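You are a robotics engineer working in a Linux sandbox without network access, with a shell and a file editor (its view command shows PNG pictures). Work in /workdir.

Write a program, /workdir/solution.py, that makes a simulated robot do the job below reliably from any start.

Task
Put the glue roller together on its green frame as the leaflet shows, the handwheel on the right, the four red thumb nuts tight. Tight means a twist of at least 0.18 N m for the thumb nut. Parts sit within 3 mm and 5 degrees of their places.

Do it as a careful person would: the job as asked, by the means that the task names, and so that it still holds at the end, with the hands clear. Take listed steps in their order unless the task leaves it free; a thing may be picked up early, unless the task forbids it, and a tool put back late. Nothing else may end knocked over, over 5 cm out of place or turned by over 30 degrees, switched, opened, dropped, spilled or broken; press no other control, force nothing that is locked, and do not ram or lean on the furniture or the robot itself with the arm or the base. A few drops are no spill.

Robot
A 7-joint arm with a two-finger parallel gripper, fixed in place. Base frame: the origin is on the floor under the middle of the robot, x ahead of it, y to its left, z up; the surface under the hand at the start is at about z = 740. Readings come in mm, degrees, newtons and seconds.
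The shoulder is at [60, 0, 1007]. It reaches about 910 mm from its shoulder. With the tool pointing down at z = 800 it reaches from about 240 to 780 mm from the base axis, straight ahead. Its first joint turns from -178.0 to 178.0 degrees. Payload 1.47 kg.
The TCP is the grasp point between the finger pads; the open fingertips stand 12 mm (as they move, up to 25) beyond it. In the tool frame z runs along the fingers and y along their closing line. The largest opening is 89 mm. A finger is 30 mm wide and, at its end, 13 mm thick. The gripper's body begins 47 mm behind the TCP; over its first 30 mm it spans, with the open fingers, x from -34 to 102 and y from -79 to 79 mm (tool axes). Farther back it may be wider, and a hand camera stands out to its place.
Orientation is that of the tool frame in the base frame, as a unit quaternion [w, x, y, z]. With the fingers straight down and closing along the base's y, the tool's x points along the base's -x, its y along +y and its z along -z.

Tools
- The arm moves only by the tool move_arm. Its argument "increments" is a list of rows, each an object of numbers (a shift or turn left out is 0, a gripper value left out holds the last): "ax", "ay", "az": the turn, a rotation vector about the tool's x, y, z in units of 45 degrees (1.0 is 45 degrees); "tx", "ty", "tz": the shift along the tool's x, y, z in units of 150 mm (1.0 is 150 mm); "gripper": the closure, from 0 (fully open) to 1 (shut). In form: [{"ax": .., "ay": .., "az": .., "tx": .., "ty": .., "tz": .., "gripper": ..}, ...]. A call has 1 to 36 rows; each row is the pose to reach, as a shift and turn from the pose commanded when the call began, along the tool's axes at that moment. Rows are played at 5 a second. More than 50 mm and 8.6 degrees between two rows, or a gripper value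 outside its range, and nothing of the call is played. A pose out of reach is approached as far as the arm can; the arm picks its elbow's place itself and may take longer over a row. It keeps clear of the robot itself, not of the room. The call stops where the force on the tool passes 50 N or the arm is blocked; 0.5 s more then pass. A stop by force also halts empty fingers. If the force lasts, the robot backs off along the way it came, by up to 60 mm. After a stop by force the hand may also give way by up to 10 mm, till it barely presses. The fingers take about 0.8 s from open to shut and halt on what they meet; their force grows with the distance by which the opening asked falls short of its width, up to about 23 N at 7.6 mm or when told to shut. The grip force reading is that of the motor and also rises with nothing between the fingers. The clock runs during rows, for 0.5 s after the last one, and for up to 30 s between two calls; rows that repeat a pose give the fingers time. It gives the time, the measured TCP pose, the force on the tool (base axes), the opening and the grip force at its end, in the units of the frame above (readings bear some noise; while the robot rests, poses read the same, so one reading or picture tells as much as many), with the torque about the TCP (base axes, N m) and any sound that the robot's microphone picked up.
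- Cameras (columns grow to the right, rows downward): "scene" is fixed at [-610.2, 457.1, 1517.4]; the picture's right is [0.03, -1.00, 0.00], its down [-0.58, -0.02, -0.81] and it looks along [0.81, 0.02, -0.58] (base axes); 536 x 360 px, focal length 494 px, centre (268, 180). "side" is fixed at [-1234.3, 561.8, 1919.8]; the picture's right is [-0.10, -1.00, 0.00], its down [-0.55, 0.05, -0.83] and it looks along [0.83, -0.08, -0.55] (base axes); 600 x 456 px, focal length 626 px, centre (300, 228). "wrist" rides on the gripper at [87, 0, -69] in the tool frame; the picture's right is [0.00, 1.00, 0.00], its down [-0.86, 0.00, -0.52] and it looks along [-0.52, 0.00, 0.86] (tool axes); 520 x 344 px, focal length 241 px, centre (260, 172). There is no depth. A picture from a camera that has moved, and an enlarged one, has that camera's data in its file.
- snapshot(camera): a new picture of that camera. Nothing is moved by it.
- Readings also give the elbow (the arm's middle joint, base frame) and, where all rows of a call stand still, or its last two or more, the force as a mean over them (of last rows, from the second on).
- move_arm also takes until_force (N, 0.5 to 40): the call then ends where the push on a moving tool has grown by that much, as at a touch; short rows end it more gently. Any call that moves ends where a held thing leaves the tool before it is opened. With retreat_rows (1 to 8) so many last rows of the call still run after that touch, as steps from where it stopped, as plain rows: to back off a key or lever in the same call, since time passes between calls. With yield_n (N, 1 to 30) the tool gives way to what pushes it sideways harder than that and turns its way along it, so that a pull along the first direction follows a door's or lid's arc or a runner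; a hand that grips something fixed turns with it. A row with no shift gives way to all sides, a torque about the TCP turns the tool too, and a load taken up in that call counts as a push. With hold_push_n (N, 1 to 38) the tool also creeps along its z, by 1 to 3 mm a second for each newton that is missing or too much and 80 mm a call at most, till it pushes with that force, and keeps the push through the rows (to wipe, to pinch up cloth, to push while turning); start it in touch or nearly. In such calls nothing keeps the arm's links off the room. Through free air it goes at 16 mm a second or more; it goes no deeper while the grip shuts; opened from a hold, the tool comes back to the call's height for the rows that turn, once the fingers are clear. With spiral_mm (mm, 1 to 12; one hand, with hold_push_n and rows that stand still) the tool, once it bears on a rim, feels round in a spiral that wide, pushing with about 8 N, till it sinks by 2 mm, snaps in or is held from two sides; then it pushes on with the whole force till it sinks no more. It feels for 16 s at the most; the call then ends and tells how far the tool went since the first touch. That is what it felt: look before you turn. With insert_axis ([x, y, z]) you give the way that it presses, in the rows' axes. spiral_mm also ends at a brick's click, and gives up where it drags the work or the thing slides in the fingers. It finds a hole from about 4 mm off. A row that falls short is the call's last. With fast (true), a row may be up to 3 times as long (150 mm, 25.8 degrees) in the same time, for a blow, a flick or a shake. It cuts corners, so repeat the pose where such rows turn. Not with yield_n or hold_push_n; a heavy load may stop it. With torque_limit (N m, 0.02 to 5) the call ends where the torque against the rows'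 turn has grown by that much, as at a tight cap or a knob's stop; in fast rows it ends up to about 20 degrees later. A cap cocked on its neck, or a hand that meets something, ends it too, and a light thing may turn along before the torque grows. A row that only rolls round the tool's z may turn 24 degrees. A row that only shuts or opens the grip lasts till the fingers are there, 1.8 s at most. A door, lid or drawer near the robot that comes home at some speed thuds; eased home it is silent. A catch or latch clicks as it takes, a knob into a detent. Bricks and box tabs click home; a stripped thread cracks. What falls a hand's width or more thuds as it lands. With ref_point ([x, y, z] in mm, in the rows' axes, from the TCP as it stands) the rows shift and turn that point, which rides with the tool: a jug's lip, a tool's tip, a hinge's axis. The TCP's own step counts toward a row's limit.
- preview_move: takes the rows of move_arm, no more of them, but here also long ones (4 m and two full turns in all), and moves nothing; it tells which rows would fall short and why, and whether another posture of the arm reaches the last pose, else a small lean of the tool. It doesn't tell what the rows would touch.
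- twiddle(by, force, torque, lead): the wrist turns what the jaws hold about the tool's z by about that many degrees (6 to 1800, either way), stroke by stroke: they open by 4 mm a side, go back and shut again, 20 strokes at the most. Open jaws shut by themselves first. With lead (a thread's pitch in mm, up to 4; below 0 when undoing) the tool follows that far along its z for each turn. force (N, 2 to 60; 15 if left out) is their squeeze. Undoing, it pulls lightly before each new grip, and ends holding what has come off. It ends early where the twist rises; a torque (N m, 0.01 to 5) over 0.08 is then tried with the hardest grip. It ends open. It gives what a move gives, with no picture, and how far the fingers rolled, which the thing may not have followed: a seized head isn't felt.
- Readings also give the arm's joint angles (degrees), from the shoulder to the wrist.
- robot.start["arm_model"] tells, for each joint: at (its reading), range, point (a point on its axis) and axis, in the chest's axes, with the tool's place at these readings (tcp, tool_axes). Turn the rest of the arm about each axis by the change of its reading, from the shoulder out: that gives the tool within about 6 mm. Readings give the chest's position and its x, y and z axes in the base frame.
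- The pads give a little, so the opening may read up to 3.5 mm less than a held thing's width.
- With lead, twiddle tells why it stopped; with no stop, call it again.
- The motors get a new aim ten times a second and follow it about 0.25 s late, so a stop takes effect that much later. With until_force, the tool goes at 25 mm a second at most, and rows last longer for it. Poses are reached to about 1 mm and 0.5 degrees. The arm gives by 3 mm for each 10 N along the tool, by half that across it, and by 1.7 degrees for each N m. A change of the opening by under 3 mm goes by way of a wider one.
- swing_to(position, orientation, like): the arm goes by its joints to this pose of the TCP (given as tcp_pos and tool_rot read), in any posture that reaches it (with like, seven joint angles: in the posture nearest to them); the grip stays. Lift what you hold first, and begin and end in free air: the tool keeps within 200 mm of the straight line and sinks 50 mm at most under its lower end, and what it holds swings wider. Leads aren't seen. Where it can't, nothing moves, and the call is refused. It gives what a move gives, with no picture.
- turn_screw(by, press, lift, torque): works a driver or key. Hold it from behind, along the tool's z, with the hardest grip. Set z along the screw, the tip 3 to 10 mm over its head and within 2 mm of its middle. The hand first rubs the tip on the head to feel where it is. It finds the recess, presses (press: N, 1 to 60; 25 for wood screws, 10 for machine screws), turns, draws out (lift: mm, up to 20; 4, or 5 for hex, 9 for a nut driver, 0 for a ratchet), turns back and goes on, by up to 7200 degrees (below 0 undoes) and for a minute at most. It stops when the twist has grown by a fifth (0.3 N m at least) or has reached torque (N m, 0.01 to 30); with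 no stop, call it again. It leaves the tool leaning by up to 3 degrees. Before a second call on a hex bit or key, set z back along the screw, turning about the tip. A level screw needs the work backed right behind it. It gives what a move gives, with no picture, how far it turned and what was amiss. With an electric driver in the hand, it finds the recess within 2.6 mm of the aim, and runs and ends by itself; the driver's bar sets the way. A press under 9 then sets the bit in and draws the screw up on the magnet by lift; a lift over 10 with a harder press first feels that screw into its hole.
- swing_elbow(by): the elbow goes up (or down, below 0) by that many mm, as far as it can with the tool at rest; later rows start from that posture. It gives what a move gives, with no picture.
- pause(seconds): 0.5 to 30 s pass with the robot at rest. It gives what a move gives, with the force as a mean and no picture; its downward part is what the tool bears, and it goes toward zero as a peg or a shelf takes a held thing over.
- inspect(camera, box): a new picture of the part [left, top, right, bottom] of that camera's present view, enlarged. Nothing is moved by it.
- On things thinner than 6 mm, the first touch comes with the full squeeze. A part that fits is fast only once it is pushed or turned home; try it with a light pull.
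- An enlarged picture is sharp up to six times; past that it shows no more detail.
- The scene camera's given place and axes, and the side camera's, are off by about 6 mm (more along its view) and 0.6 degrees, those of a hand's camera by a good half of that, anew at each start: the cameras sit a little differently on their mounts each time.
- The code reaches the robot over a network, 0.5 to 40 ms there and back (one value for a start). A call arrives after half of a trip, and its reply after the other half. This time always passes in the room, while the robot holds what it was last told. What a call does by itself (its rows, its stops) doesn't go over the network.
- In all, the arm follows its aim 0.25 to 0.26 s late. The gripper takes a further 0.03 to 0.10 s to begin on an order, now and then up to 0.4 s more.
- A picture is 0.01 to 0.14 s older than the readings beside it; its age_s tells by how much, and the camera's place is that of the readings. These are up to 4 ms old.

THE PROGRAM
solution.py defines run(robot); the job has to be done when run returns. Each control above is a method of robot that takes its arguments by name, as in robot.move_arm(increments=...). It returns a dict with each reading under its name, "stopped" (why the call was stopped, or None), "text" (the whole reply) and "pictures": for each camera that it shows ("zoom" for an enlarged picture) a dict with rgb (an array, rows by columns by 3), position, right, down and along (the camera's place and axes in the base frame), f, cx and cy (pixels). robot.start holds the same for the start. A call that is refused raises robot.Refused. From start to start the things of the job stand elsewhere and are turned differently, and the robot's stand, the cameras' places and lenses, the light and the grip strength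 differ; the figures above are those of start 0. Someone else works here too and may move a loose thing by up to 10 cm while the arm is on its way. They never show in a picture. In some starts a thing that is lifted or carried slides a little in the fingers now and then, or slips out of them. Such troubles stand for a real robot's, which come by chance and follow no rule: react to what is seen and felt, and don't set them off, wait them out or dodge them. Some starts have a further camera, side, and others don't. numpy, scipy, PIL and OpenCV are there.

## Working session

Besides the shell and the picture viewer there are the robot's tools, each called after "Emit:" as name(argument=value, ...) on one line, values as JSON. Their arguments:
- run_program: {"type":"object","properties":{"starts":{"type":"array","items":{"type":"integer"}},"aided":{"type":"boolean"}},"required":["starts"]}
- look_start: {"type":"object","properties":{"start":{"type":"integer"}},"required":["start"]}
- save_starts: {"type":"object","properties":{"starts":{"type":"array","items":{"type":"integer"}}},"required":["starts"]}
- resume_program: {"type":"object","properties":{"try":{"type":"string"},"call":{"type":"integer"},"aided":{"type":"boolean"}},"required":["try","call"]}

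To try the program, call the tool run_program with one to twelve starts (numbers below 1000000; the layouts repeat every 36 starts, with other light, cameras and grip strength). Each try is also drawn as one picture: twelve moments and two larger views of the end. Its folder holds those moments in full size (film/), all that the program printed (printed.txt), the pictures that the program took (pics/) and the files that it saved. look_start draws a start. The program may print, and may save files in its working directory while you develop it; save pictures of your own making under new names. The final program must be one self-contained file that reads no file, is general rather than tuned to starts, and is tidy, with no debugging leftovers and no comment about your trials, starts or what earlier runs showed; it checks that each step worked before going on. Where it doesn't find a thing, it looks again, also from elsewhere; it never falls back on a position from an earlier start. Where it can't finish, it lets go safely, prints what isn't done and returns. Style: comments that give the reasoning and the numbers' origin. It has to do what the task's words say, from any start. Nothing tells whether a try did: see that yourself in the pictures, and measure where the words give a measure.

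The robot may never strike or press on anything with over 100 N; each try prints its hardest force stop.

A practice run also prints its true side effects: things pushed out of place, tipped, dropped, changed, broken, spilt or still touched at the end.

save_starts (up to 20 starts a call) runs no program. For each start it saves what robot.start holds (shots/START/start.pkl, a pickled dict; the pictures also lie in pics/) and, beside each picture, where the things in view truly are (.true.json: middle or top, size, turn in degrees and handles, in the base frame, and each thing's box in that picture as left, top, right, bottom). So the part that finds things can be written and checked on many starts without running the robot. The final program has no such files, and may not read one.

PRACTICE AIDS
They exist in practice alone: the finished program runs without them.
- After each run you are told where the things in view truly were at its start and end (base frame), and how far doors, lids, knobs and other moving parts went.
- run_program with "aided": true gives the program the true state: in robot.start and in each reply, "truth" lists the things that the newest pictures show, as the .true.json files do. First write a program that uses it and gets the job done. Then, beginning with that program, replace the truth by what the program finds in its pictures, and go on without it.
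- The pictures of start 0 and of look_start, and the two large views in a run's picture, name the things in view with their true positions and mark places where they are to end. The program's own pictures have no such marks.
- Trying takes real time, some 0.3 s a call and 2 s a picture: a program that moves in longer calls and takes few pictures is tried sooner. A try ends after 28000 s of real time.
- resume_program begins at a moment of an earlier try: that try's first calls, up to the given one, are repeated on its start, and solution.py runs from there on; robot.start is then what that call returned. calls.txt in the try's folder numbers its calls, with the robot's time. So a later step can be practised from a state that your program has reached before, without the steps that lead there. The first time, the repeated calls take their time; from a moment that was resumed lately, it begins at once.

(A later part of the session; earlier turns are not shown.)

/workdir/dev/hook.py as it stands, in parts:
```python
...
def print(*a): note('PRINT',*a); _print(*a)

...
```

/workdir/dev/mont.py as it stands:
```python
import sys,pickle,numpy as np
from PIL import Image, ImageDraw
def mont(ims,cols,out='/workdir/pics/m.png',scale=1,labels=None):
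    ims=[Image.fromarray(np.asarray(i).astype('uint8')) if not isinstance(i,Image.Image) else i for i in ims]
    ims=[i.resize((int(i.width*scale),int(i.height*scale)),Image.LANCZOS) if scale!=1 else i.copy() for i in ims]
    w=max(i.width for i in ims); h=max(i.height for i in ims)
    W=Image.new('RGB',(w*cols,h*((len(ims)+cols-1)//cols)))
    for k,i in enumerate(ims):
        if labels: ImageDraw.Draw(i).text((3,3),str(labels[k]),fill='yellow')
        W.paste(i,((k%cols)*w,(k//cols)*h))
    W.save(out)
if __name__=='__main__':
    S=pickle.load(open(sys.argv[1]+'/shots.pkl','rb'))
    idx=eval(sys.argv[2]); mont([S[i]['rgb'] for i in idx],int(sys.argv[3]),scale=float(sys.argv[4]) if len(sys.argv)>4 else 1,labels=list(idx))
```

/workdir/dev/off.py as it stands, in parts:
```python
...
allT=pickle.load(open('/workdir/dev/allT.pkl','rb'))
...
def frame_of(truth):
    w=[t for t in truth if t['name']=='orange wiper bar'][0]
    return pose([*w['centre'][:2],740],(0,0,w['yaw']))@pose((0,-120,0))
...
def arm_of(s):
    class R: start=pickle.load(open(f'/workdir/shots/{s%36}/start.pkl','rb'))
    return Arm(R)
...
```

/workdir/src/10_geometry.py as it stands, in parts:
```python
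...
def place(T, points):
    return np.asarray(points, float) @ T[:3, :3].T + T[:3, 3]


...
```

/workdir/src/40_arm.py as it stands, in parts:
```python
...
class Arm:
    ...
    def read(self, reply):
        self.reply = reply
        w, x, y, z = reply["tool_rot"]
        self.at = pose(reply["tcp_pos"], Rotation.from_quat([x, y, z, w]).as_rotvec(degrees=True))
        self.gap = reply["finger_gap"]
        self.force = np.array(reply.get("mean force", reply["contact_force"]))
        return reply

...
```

```bash
cd /workdir; grep -h "^elbow" runs/039_*/log.txt runs/035_start52/log.txt | awk '{printf "%d>%d ", $2, $4}'; echo; python3 - <<'EOF'
exec(open('/workdir/dev/off.py').read())
out=[]
for s in range(36):
    F=frame_of(allT[s]); sh=arm_of(s).shoulder; p=place(inv(F),sh)
    out.append((s,int(p[0]+642),int(642-p[0]),int(292-p[1])))
print([o for o in out if min(o[1:])<520])
EOF
for r in runs/03[0-6]_start*; do grep -ho "'aside': [0-9]*" $r/printed.txt 2>/dev/null | cut -d' ' -f2; done | sort -n | tail -12 | tr '\n' ' '; echo; dev/L 039_start124 250 | grep "^ELBOW" | sort -k2 -n | head -4 | cut -c1-200;  dev/L 039_start16 250 | grep "^ELBOW" | sort -k2 -n | head -3 | cut -c1-200; grep -n "raise_elbow\|arm.go(\|travel(" src/65_survey.py
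```

```text
72>39 127>80 93>71 70>42 132>43 78>44 203>34 92>64 111>47 84>13 114>64 118>54 121>61 107>59 71>43 106>17 87>27 142>70 105>26 122>19 117>54 120>60 100>26 70>54 84>56 101>40 119>30 81>47 133>83 
[(3, 854, 429, 759), (6, 811, 472, 691), (8, 812, 471, 692), (10, 804, 479, 709), (12, 854, 429, 759), (15, 804, 479, 809), (16, 1062, 221, 642), (17, 854, 429, 759), (20, 804, 479, 709), (25, 869, 414, 809), (27, 804, 479, 759), (28, 803, 480, 759), (29, 803, 480, 759), (30, 854, 429, 759), (33, 919, 364, 759), (35, 853, 430, 809)]
166 175 180 183 187 192 193 194 198 205 214 224 
ELBOW 23 [ -10. -194. 1220.] tcp [354. 127. 968.] z [ 0.34 0.02 -0.94] [ 64. -53. -30. 158. -42. 60. -124.] [ 0.37 -149.3 134.32 50.64] 
ELBOW 41 [ -70. -177. 1212.] tcp [330. 23. 871.] z [ 0.07 0.24 -0.97] [ 42. -52. -52. 166. -33. 53. -53.] [ 0.32 -91.34 69.29 48.33] 
ELBOW 42 [ -72. -176. 1209.] tcp [329. 23. 871.] z [ 0.07 0.24 -0.97] [ 42. -53. -52. 166. -33. 53. -53.] [ 0.32 -91.45 69.95 48.39] 
ELBOW 64 [-108. -153. 1200.] tcp [352. 129. 968.] z [ 0.64 0.03 -0.76] [ 40. -60. -10. 173. -47. 39. -120.] [ 0.28 -140.36 166.97 28.24] 
ELBOW 34 [ 16. -185. 1235.] tcp [377. 86. 869.] z [ 0.18 0.18 -0.97] [ 63. -45. -58. 161. -46. 42. -2.] [ 0.34 -43.79 26.85 33.34] 
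ELBOW 52 [ 74. -166. 1253.] tcp [401. 13. 878.] z [ 0. -0.22 -0.98] [ 78. -37. -64. 146. -50. 68. -44.] [ 0.46 -71.58 -11.14 55.34] 
ELBOW 68 [ -12. -150. 1253.] tcp [348. 94. 861.] z [ 0.12 0.21 -0.97] [ 52. -40. -46. 166. -29. 38. -27.] [ 0.32 -59.63 39.35 35.75] 
226:        arm.go(raised(arm.aim, max(0, BENCH_LEVEL + 360 - arm.aim[2, 3])))
235:                arm.go(station)
247:                arm.go(inward)
280:                self.travel(station)
314:                    self.travel(min(options, key=lambda T: abs(wrap(heading_and_lean(T)[0] - toward - side))))
```

```bash
cd /workdir && ls && cat build.sh && wc -l src/* && cat src/40_arm.py
```

```text
__pycache__
build.sh
dev
log.txt
pics
runs
shots
solution.py
src
start0
#!/bin/bash
# usage: build.sh [dev files...]  -> solution.py; with no dev files the logging lines are stripped (final)
cd /workdir
if [ $# = 0 ]; then cat src/*.py | grep -vE '^\s*(note|keep|record)\(' > solution.py; else cat src/*.py "$@" > solution.py; fi
python3 -m py_compile solution.py
   209 src/10_geometry.py
   197 src/20_models.py
   325 src/30_vision.py
   209 src/40_arm.py
   497 src/50_world.py
   153 src/60_hand.py
   404 src/65_survey.py
   292 src/70_skills.py
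   152 src/80_job.py
  2438 total
# ---------------------------------------------------------------- the arm

DOWN = pose(turn=(0, 180, 0))  # tool pointing down, its camera looking along +x
TWIST_LIMIT = 150              # of the last joint's 175; the rest is for the elbow's own choice
LEAST_BEND = 26                # of the wrist, whose joint reads 11 less; nearly straight, it may flip over
FOREARM_ROOM = 80              # the wrist's housing reaches 71 mm from its middle
ELBOW_ROOM = 160               # behind the shoulder: the robot's stand is that wide, a wall may be next


Posture = namedtuple("Posture", "stretch twist behind bend")


def dot(a, b):
    return (a * b).sum(-1, keepdims=True)


def across(v, axis):
    """The direction of what is left of v square to the axis."""
    v = v - dot(v, axis) * axis / dot(axis, axis)
    return v / np.sqrt(dot(v, v) + 1e-12)


def heading_and_lean(T):
    """Splits a tool pose into a turn about the vertical and a lean after it."""
    q = Rotation.from_matrix((T @ DOWN)[:3, :3]).as_quat()
    heading = np.degrees(2 * np.arctan2(q[2], q[3]))
    return heading, turn_of(spin(2, -heading) @ T @ DOWN)


def tool_pose(position, heading, lean=(0, 0, 0)):
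    return pose(position, (0, 0, heading)) @ pose(turn=lean) @ DOWN


class Arm:
    """Moves the tool along straight lines and keeps track of its aim."""

    def __init__(self, robot):
        self.robot = robot
        self.closure = 0.0
        self.cramped = False  # a move fell short with nothing in its way
        self.read(robot.start)
        self.aim, self.moves = self.at.copy(), 1
        model = robot.start["arm_model"]
        joints, tcp = np.array(model["point"]), np.array(model["tcp"])
        along = np.array(model["tool_axes"])[2]
        self.shoulder = joints[1] + robot.start["chest position"]
        self.span = norm(joints[3] - joints[1]) + norm(joints[5] - joints[3])
        self.hand_length = (tcp - joints[5]) @ along
        self.wrist_offset = norm(np.cross(tcp - joints[5], along))

    def read(self, reply):
        self.reply = reply
        w, x, y, z = reply["tool_rot"]
        self.at = pose(reply["tcp_pos"], Rotation.from_quat([x, y, z, w]).as_rotvec(degrees=True))
        self.gap = reply["finger_gap"]
        self.force = np.array(reply.get("mean force", reply["contact_force"]))
        return reply

    def skeleton(self, T):
        """At a tool pose, or at each of many, with the elbow on top: where wrist
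        and elbow are from the shoulder, and the way from the wrist to the tool's axis."""
        z = T[..., :3, 2]
        hand = T[..., :3, 3] - self.hand_length * z - self.shoulder
        out = across(hand, z)
        # The wrist's offset lies in the plane of forearm and tool axis, and
        # the forearm depends on it in turn: a few rounds settle both.
        for _ in range(4):
            wrist = hand - self.wrist_offset * out
            bend = np.sqrt(np.maximum(self.span ** 2 - dot(wrist, wrist), 0)) / 2
            elbow = .46 * wrist + across(UP, wrist) * bend  # the upper arm is 46 % of the span
            out = across(wrist - elbow, z)
        return wrist, elbow, out

    def posture(self, T):
        """How far the arm is stretched there (1 is straight), the last joint's angle,
        how far the elbow stands out behind the shoulder, and the wrist's bend."""
        wrist, elbow, out = self.skeleton(T)
        twist = -np.degrees(np.arctan2(dot(out, T[..., :3, 1]), dot(out, T[..., :3, 0])))
        bend = np.degrees(np.arctan2(dot(wrist - elbow, out), dot(wrist - elbow, T[..., :3, 2])))
        behind = -dot(elbow, across(wrist, UP))
        return Posture(norm(wrist, axis=-1) / self.span, twist[..., 0], behind[..., 0], bend[..., 0])

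    def clears(self, T, space):
        """Whether wrist and forearm are free at a tool pose; they come low when the tool leans outward."""
        wrist, elbow, _ = self.skeleton(T)
        crown = T[:3, 3] - self.hand_length * T[:3, 2]  # of the wrist, on the tool's axis
        wrists = [self.shoulder + wrist]
        if self.posture(T).bend < LEAST_BEND + 10:  # nearly straight, the wrist may as well hang under that axis
            wrists.append(crown - self.wrist_offset * across(UP, T[:3, 2]))
        return (all(offset - crown @ normal > FOREARM_ROOM for normal, offset in space.walls)
                and all(space.distance_to_line(w, self.shoulder + elbow) > FOREARM_ROOM for w in wrists))

    def reaches(self, T, ease=0):
        """With ease 1, the limits are those for poses that are only passed through."""
        stretch, twist, behind, bend = self.posture(T)
        return ((.3 < stretch) & (stretch < .985 + .005 * ease) & (np.abs(twist) < TWIST_LIMIT + 12 * ease)
                & (behind < ELBOW_ROOM + 10 * ease) & (bend > 10))

    def turns_freely(self, T):
        return self.reaches(T, ease=1) & (self.posture(T).bend > LEAST_BEND)

    def drawn_in(self, T, by):
        """The pose shifted level toward the shoulder."""
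        return pose(by * across(self.shoulder - T[:3, 3], UP)) @ T

    def play(self, path, **options):
        """One move_arm call through these poses; returns why it stopped, if it did."""
        rows = []
        for T in path:
            step = inv(self.aim) @ T
            values = [*step[:3, 3] / 150, *turn_of(step) / 45, self.closure]
            rows.append(dict(zip(("tx", "ty", "tz", "ax", "ay", "az", "gripper"), map(float, values))))
        length = norm(path[-1][:3, 3] - self.aim[:3, 3])
        stopped = self.read(self.robot.move_arm(increments=rows, **options))["stopped"]
        miss = inv(path[-1]) @ self.at
        if stopped or norm(miss[:3, 3]) > 6 or norm(turn_of(miss)) > 2:
            self.lose_aim()
        elif length > 1 and norm(self.force) < 4:
            # Each move lands about half a millimetre from its aim, at random:
            # a running mean of the misses tells where the aim really is. After
            # a long move, along axes known to 0.2 degrees, the reading tells more.
            self.moves += 1
            share = max(1 / self.moves, .15)
            self.aim = path[-1] @ pose(miss[:3, 3] * np.clip(length / 400, share, 1), turn_of(miss) * share)
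        else:
            self.aim = path[-1]
        return stopped

    def lose_aim(self):
        self.aim, self.moves = self.at.copy(), 1

    def line(self, start, goal, stride, swing):
        """Poses on the way to the goal, turning the way round that the last joint allows."""
        (h0, lean0), (h1, lean1) = heading_and_lean(start), heading_and_lean(goal)
        shift, short = goal[:3, 3] - start[:3, 3], wrap(h1 - h0)

        def along(turn, n):
            return [tool_pose(start[:3, 3] + shift * s, h0 + turn * s, lean0 + (lean1 - lean0) * s)
                    for s in np.arange(1, n + 1) / n]

        def wraps(turn):
            return np.abs(np.diff(self.posture(np.array([start] + along(turn, 12))).twist)).max() > 180

        turn = next((t for t in (short, short - 360, short + 360) if not wraps(t)), short)
        return along(turn, int(max(norm(shift) / stride, (abs(turn) + norm(lean1 - lean0)) / swing)) + 1)

    def move(self, goal, stride=40, swing=8, **options):
        """Goes to the goal in a line; returns why it stopped short, if it did."""
        most = 20 if stride > 5 else 33  # under half a turn to a call keeps the rows' rotation vectors unambiguous
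        rows_left = np.inf
        while len(path := self.line(self.aim, goal, stride, swing)) < rows_left:
            rows_left = len(path)
            stopped = self.play(path[:most] + [path[:most][-1]] * 3, **options)
            if stopped or rows_left <= most:
                return stopped
        self.cramped = True
        return "no headway"

    def go(self, goal, **options):
        """A move through free air, which has to arrive."""
        for _ in range(3):
            stopped = self.move(goal, **options)
            # An arm that lags while its elbow shifts is told as blocked too, but by nothing.
            if stopped and not ("blocked;" in stopped and norm(self.force) < 8):
                raise Trouble(f"the arm was stopped: {stopped}")
            if norm(self.at[:3, 3] - goal[:3, 3]) < 3 and norm(turn_of(inv(goal) @ self.at)) < 1.5:
                return
            self.lose_aim()
        self.cramped = norm(self.force) < 8
        raise Trouble("the arm fell short of a pose")

    def elbow_aside(self):
        wrist = self.at[:3, 3] - self.hand_length * self.at[:3, 2] - self.shoulder
        return abs(np.cross(UP, wrist) @ (self.reply["elbow"] - self.shoulder)) / norm(wrist[:2])

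    def raise_elbow(self):
        """Left to itself the elbow drifts to the side, toward the room."""
        if self.elbow_aside() > 70:
            self.read(self.robot.swing_elbow(by=100))
            self.lose_aim()

    def untwist(self):
        """Rolls the tool to the middle of the last joint's range, from where it can turn either way."""
        twist = self.reply["joint angles"][6]
        self.play([self.aim @ spin(2, -twist * min(k / 22, 1)) for k in range(1, 26)])
        self.raise_elbow()

    def swing_to(self, T):
        """Goes by the joints to a pose with the tool straight down, and all of the arm in one plane."""
        x, y, z, w = Rotation.from_matrix(T[:3, :3]).as_quat()
        like = [float(bearing(T[:3, 3] - self.shoulder)), 0, 0, 90, 0, 90, float(self.posture(T).twist)]
        self.read(self.robot.swing_to(position=T[:3, 3].tolist(), orientation=[w, x, y, z], like=like))
        self.cramped = False
        self.lose_aim()

    def fingers(self, gap):
        self.closure = float(np.clip(1 - gap / OPENING, 0, 1))
        self.play([self.aim] * 5)

    def holds(self, width):
        """Whether the opening fits that width. The pads give a little, but empty they shut."""
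        return -min(2.5, width / 2) < self.gap - width < 2.5

    def twiddle(self, **options):
        stopped = self.read(self.robot.twiddle(**options))["stopped"]
        self.lose_aim()
        return stopped
```

```bash
cd /workdir && cat src/60_hand.py && cat dev/phantom.py && cat dev/hook.py
```

```text
# ---------------------------------------------------------------- travelling and looking

class Hand:
    """The gripper with its camera: gets about among the things and looks at them."""

    def __init__(self, robot):
        self.robot, self.arm = robot, Arm(robot)
        self.world = None
        self.held = None         # the thing in the fingers,
        self.hold = None         # its pose in the tool's axes,
        self.width = None        # and its width between the pads
        self.mount = np.eye(4)   # the camera's true seat, from the given one
        self.balance = None      # of its colours, from a wide picture of the bench

    def boxes(self):
        boxes = hand_boxes(round(self.arm.gap))
        if self.held is None:
            return boxes
        corners = place(self.hold, self.held.kind.shape.corners)
        return np.vstack([boxes, [np.c_[corners.min(0), corners.max(0)]]])

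    def aloft(self, T):
        """The pose raised, if need be, till the hand and its load are at cruising height."""
        lowest = place(T, self.boxes()[:, [0, 1, 2], Space.CORNERS].reshape(-1, 3))[:, 2].min()
        return raised(T, max(self.world.level + CRUISE - lowest, 0))

    def way_out(self, T, space):
        """From T straight up as far as need be or the arm reaches, then in
        toward the robot until there is room to turn at cruising height."""
        arm, top = self.arm, self.aloft(T)
        up = raised(T, max([z for z in np.linspace(0, (top - T)[2, 3], 20) if arm.reaches(raised(T, z))], default=0))
        turning = np.array([spans(125, 125, (self.world.level + CRUISE - top[2, 3], 300))])
        for _ in range(20):
            if arm.posture(top).stretch < .97 and space.free(turning, pose(top[:3, 3]), 5):
                break
            top = arm.drawn_in(top, 15)
        return [up, top]

    def way_across(self, start, end):
        """A leaning hand swings its wrist about as it turns, which may overstretch the
        arm or straighten the wrist. Then it crosses nearer the robot, or more upright."""
        arm = self.arm

        def eased(T, inward, share):
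            heading, lean = heading_and_lean(T)
            T = self.aloft(tool_pose(T[:3, 3], heading, share * lean))
            return arm.drawn_in(T, inward * (arm.posture(T).stretch > .7))

        ways = []
        for inward, share in sorted(itertools.product(range(0, 200, 20), (1, .5, 0)), key=lambda p: p[0] - 150 * p[1]):
            way = [start, eased(start, inward, share), eased(end, inward, share), end]
            path = [T for a, b in zip(way, way[1:]) for T in arm.line(a, b, 30, 8)]
            ways.append((np.count_nonzero(~arm.turns_freely(np.array(path))), way[1:3]))
            if not ways[-1][0]:
                break
        return min(ways, key=lambda way: way[0])[1]

    def travel(self, goal):
        """To a pose that is free from above: directly if the way is clear, else over the top.
        A load stays low for as long as it can, lest it bounce far if it falls."""
        arm, space = self.arm, self.world.space(self.held)

        def clear(T, margin=10):
            return arm.turns_freely(T) and space.free(self.boxes(), T, margin) and arm.clears(T, space)

        route = []
        if not all(map(clear, arm.line(arm.aim, goal, 15, 8))):
            level = arm.line(arm.aim, raised(goal, (arm.aim - goal)[2, 3]), 15, 8) if self.held else []
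            low = list(itertools.takewhile(lambda T: clear(T, 20) and arm.turns_freely(self.aloft(T)), level))[3:][-1:]
            out, back = self.way_out((low or [arm.aim])[0], space), self.way_out(goal, space)[::-1]
            route = low + out + self.way_across(out[-1], back[0]) + back
        for T in route + [goal]:
            if norm((T - arm.aim)[:3, 3]) > 1.5 or norm(turn_of(inv(T) @ arm.aim)) > 1:
                arm.go(T)
                if T[2, 3] > self.world.level + CRUISE:
                    arm.raise_elbow()

    def unwind(self):
        """When the upper arm has passed by the upright, joints 1 and 3 may be left turned
        against each other, near their limits. With it upright they turn back on the spot."""
        arm = self.arm
        if abs(arm.reply["joint angles"][2]) < 75 and not arm.cramped:
            return
        ahead = across(self.world.frame.middle - arm.shoulder, UP)
        over = arm.shoulder + (self.world.level + CRUISE + 130 - arm.shoulder[2]) * UP
        T = min((tool_pose(over + ahead * r, bearing(ahead) + 180) for r in range(300, 600, 10)),
                key=lambda T: abs(arm.posture(T).behind))
        try:
            self.travel(T)
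        except Trouble:  # a joint at its limit may leave all of the way to the swing, which sinks by up to 50 mm
            if not arm.cramped or (self.aloft(arm.at) - arm.at)[2, 3] > 0:
                raise
        arm.swing_to(T)

    def open_wide(self):
        if self.arm.closure and self.held is None:
            self.arm.fingers(OPENING)

    def shoot(self, points, zoom=None):
        """A picture by the hand's camera, centred on the points and enlarged to hold them."""
        size = np.array([520, 344])
        q = place(inv(self.arm.at @ CAMERA), np.atleast_2d(points))
        uv = np.clip(q[:, :2] / np.maximum(q[:, 2:], 20) * FOCAL + size / 2, 0, size)
        zoom = zoom or np.clip((size / (np.ptp(uv, axis=0) + 30)).min(), 1, 5)
        half = size / 2 / zoom
        at = np.clip((uv.min(0) + uv.max(0)) / 2, half, size - half)
        reply = self.robot.inspect(camera="wrist", box=[float(v) for v in (*at - half, *at + half)])
        fingers = fingers_shape(round(self.arm.gap)), self.arm.at
        return View(reply["pictures"]["zoom"], self.mount, fingers, self.balance)

    def stations(self, target, elevation, distance, above_centre=12):
        """Reachable tool poses, all round, whose camera sees the target from
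        that elevation; a little above the picture's centre is clear of the fingers."""
        found = []
        for heading in range(0, 360, 15):
            T = tool_pose((0, 0, 0), heading, (0, elevation - above_centre - 58.8, 0))
            camera = T @ CAMERA @ spin(0, above_centre)
            T[:3, 3] = target - camera[:3, 2] * distance - camera[:3, 3]
            if self.arm.reaches(T) and self.arm.turns_freely(T):
                found.append(T)
        return found

    def look_at(self, points, elevation, but=None, unlike=()):
        """Goes where most of these points show, from another side than the
        views `unlike`, and takes an enlarged picture."""
        world, target = self.world, (points.min(0) + points.max(0)) / 2
        space, others = world.space(self.held), world.bodies(but, self.held)
        sample = some(points, 30)
        nearest = 170 + .8 * norm(np.ptp(points, axis=0))

        def merit(T):
            eye = (T @ CAMERA)[:3, 3]
            ray = (eye - target) / norm(eye - target)
            hidden = np.zeros(len(sample), bool)
            for shape, P in others:
                if norm((P[:3, 3] - target)[:2]) < 280:
                    hidden |= shape.hides(place(inv(P), eye), place(inv(P), sample))
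            alike = max([ray @ (v.eye - target) / norm(v.eye - target) for v in unlike], default=0)
            twist = self.arm.posture(T).twist
            effort = abs(twist - self.arm.reply["joint angles"][6]) / 1500 + (twist / 400) ** 2
            return -3 * hidden.mean() - 2 * max(alike - .8, 0) - effort - norm(eye - target) / 1500

        for lowered in range(elevation, 20, -15):  # far things can only be seen at a slant
            found = [T for distance in (nearest, nearest + 70, nearest + 160)
                     for T in self.stations(target, lowered, distance)
                     if space.free(hand_boxes(0, OPENING / 2), T, 15) and self.arm.clears(T, space)]
            if found:
                self.travel(max(found, key=merit))
                self.open_wide()
                return self.shoot(np.vstack([points + d for d in 12 * np.vstack([np.eye(3), -np.eye(3)])]))
        raise Lost([but], "the camera can get to no place from which to look")



# dev test: approaches to a make-believe tumbled nut close to the robot, logging the elbow
_read3=Arm.read; WALLS=[]
def _read4(self,reply):
    r=_read3(self,reply)
    if WALLS:
        e=np.array(reply['elbow']); d=min(o-e@n for n,o in WALLS)
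        if d<170 or 'outside' in (reply.get('stopped') or ''): note('ELBOW',round(d),e.round(),'tcp',self.at[:3,3].round(),'z',self.at[:3,2].round(2),np.round(reply['joint angles']),np.array(self.posture(self.at)).round(2),(reply.get('stopped') or '')[:75])
    return r
Arm.read=_read4
def _run(robot):
    job=Job(robot); job.begin(); W=job.world; arm=job.arm; F=W.frame.T; WALLS[:]=W.walls
    note('walls',[(n.round(2),round(o)) for n,o in W.walls])
    rng=np.random.default_rng(int(abs(job.mount[0,3])*1e4)); t0=time.time(); N=Counter()
    real=W.things; W.things=[t for t in real if not t.kind.handles]
    for p in STEPS[:-1]: t=Thing(p.kind,F@pose(p.seat)); t.home=True; W.things.append(t)
    base=list(W.things)
    while time.time()-t0<900:
        c=np.array([379,129])+rng.normal(0,25,2)*[1,1.6]
        T=pose((*c,740),(0,0,rng.uniform(0,360)))@[s for s in NUT.sides if NUT.turns(s)][rng.integers(2)]
        n=Thing(NUT,T); n.examined=True; W.things=base+[n]
        if not W.on_top(n.skin).all(): continue
        try:
            job.unwind(); views=[]
            for e in (85,58): views.append(job.look_at(n.skin,e,n,views))
            job.unwind()
            plan,_=plan_step(arm,W,STEPS[-1]); G=T@plan.grip.T; H=plan.goal@plan.grip.T
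            if not plan.grip.width: continue
            note('SAMPLE',c.round(),NUT.turns(T),'take',G[:3,2].round(2),'goal',H[:3,3].round(),H[:3,2].round(2)); N['samples']+=1
            W.things=real+base
            arm.fingers(40); job.travel(raised(G,LIFT_OFF)); job.travel(raised(H,LIFT_OFF))
        except Trouble as e:
            note('TROUBLE',str(e)[:100]); N[str(e)[-60:] if 'outside' not in str(e) else 'outside']+=1
            try: job.recover(Trouble(''))
            except Trouble: pass
    _print(dict(N)); W.things=real; job.stand_clear()
import pickle,time
np.set_printoptions(suppress=True,precision=2,linewidth=200)
KINDS={k.name:k for k in PARTS}
def true_pose(t):
    k=KINDS[t['name']]; return pose(t['centre'],(0,0,t['yaw']))@pose(-k.shape.middle)
WOODEN_RESTS=[CRADLE,REST_UNDER[WIPER],REST_UNDER[BRIDGE],FEED_REST]
def true_world(truth,F):
    W=World(Thing(FRAME,F))
    for t in truth:
        if t['name'] in KINDS: W.things.append(Thing(KINDS[t['name']],true_pose(t)))
    for k,p in zip([0,0,1,2,3],[(-280,-80),(-280,5),(0,120),(360,100),(400,-45)]): W.things.append(Thing(WOODEN_RESTS[k],F@pose((*p,0))))
    W.clutter=place(F,[(x,158+z*.305,z) for x in range(-575,-140,5) for z in range(0,295,5)])
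    W.walls=[(F[:3,1],F[:3,1]@F[:3,3]+295),(F[:3,0],F[:3,0]@F[:3,3]+726)]
    W.top=np.array([[-620,640],[-160,270.]])
    return W
def frame_of(truth):
    w=[t for t in truth if t['name']=='orange wiper bar'][0]
    return pose([*w['centre'][:2],740],(0,0,w['yaw']))@pose((0,-120,0))
NPIC=[0]
def keep(view,items,name,others=()):
    im=np.ascontiguousarray(np.clip(view.rgb/view.balance,0,255).astype('uint8'))
    for sh,T in items:
        P=place(T,sh.points[sh.edges_seen(place(inv(T),view.eye),900)]); P=P[view.shows(P,others)]
        for q in view.project(P): cv2.circle(im,(int(round(q[0]*8)),int(round(q[1]*8))),5,(255,0,255),-1,cv2.LINE_AA,3)
    cv2.imwrite(f'v{NPIC[0]:03d}_{name}.jpg',im[...,::-1]); note('#v',NPIC[0]); NPIC[0]+=1
def d6(T): return np.r_[T[:3,3],turn_of(T)].round(1).tolist()
def note(*a): print('  ',*[round(float(x),2) if isinstance(x,(float,np.floating)) else x for x in a])
_go=Arm.go
def _go2(self,goal,**o):
    a=self.aim.copy()
    try: return _go(self,goal,**o)
    except Trouble as e:
        note('GO FAILED',str(e),'from',a[:3,3],heading_and_lean(a),'to',goal[:3,3],heading_and_lean(goal),'posture',self.posture(goal),'at',self.at[:3,3],heading_and_lean(self.at),self.reply['joint angles'],self.force,self.gap); raise
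Arm.go=_go2

_read=Arm.read; STAT=dict(aside=0,swings=0,back=0)
def _read2(self,reply):
    r=_read(self,reply)
    if hasattr(self,'span'):
        STAT['aside']=max(STAT['aside'],round(self.elbow_aside())); STAT['back']=max(STAT['back'],round(float(self.posture(self.at).behind)))
        t=reply.get('text','')
        for l in t.split('\n'):
            if any(w in l.lower() for w in ('sound','heard','thud','crack','click')) and not l.startswith('truth'): note('SOUND',l[:150])
        if reply.get('stopped') and 'as much as was asked' not in reply['stopped'] and 'push' not in reply['stopped'] and 'touch' not in reply['stopped'] and 'twist' not in reply['stopped']: note('STOP',reply['stopped'][:170],'gap',self.gap,self.at[:3,3])
    return r
Arm.read=_read2
_re=Arm.raise_elbow
def _re2(self):
    a=self.elbow_aside(); _re(self)
    if a>70: STAT['swings']+=1; note('elbow',a,'->',self.elbow_aside())
Arm.raise_elbow=_re2
_survey=Surveyor.survey
def _survey2(self):
    _survey(self); note('found',len(self.world.things),'lacks',[k.name for k in PARTS if self.world.lacks(k)],d6(self.mount))
Surveyor.survey=_survey2
_find=Surveyor.find
def _find2(self,kinds,near,**o):
    old=list(self.world.things); _find(self,kinds,near,**o)
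    note('FIND',[k.name for k in kinds],'->',[(t.kind.name,d6(inv(self.world.frame.T)@t.T)) for t in self.world.things if t not in old])
Surveyor.find=_find2
_run=run
LOG=[]
def note(*a):
    s=' '.join(str(round(float(x),2) if isinstance(x,(float,np.floating)) else x) for x in a); LOG.append(s)
    with open('log.txt','a') as f: f.write(s+'\n')
_print=print
def print(*a): note('PRINT',*a); _print(*a)

import io,os
ALLK={k.name:k for k in PARTS+[FRAME]+WOODEN_RESTS}
def dump_state(job,path):
    W=job.world; th=lambda t:{**t.__dict__,'kind':t.kind.name}
    pickle.dump(dict(frame=th(W.frame),things=[th(t) for t in W.things],world={k:v for k,v in W.__dict__.items() if k not in('frame','things')},
        job={k:v for k,v in job.__dict__.items() if k in('mount','balance','uncovered')},arm={k:v for k,v in job.arm.__dict__.items() if k not in('robot','reply')}),open(path,'wb'))
def load_state(job,path):
    S=pickle.load(open(path,'rb'))
    def th(d):
        t=Thing(ALLK[d['kind']],d['T']); t.__dict__.update({**d,'kind':t.kind}); return t
    job.world=World(th(S['frame'])); job.world.things=[th(d) for d in S['things']]; job.world.__dict__.update(S['world']); job.__dict__.update(S['job']); job.arm.__dict__.update(S['arm'])
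NREC=[0]
def record(tag,job,what,views):
    W=job.world; th=lambda t:{**t.__dict__,'kind':t.kind.name}
    vs=[{**{k:v for k,v in w.__dict__.items() if k not in('rgb','maps','fingers')},'rgb':cv2.imencode('.png',np.clip(w.rgb/w.balance+.5,0,255).astype('uint8'))[1],'fingers':[(round(w.gap),T) for _,T in w.fingers]} for w in views]
    pickle.dump(dict(frame=th(W.frame),things=[th(t) for t in W.things],world={k:v for k,v in W.__dict__.items() if k not in('frame','things')},
        what=W.things.index(what) if isinstance(what,Thing) else [k.name for k in what],views=vs,at=job.arm.at,hold=job.hold,width=getattr(job,'width',0),truth=job.robot.truth),open(f'rec{NREC[0]:03d}_{tag}.pkl','wb'))
    note('#v rec',NREC[0]); NREC[0]+=1
_shoot=Hand.shoot
def _shoot2(self,*a,**k):
    v=_shoot(self,*a,**k); v.gap=self.arm.gap; return v
Hand.shoot=_shoot2
class Timed:
    def __init__(s,r): s.r=r; s.t=Counter(); s.n=Counter(); s.start=r.start; s.truth=None; s.Refused=r.Refused
    def __getattr__(s,k):
        def f(**a):
            t=time.time()
            try:
                r=getattr(s.r,k)(**a)
                if k=='inspect': s.truth=r.get('truth')
                return r
            finally: s.t[k]+=time.time()-t; s.n[k]+=1
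        return f
_do=Job.do; SKIP=[0]
def _do2(self,step):
    i=STEPS.index(step)
    if i<SKIP[0]: return
    dump_state(self,f'state{i}.pkl'); note('checkpoint',i,'call',sum(self.robot.n.values()),'real',round(time.time()-T0)); return _do(self,step)
Job.do=_do2
T0=time.time()
def run(robot):
    robot=Timed(robot)
    if 'RESUME' in globals():
        path,SKIP[0],start=RESUME; robot.start={**pickle.load(open(f'/workdir/shots/{start%36}/start.pkl','rb')),**{k:v for k,v in robot.start.items() if k!='pictures'}}
        Surveyor.survey=lambda self:load_state(self,f'/workdir/{path}/state{SKIP[0]}.pkl')
    try: _run(robot)
    finally: _print(STAT,round(time.time()-T0),{k:(robot.n[k],round(v)) for k,v in robot.t.items()})
_sw=Arm.swing_to
def _sw2(self,T):
    note('swing from',self.reply['joint angles'],self.at[:3,3]); _sw(self,T); note('swung to',self.reply['joint angles'],self.at[:3,3],T[:3,3],self.reply['stopped'])
Arm.swing_to=_sw2
```

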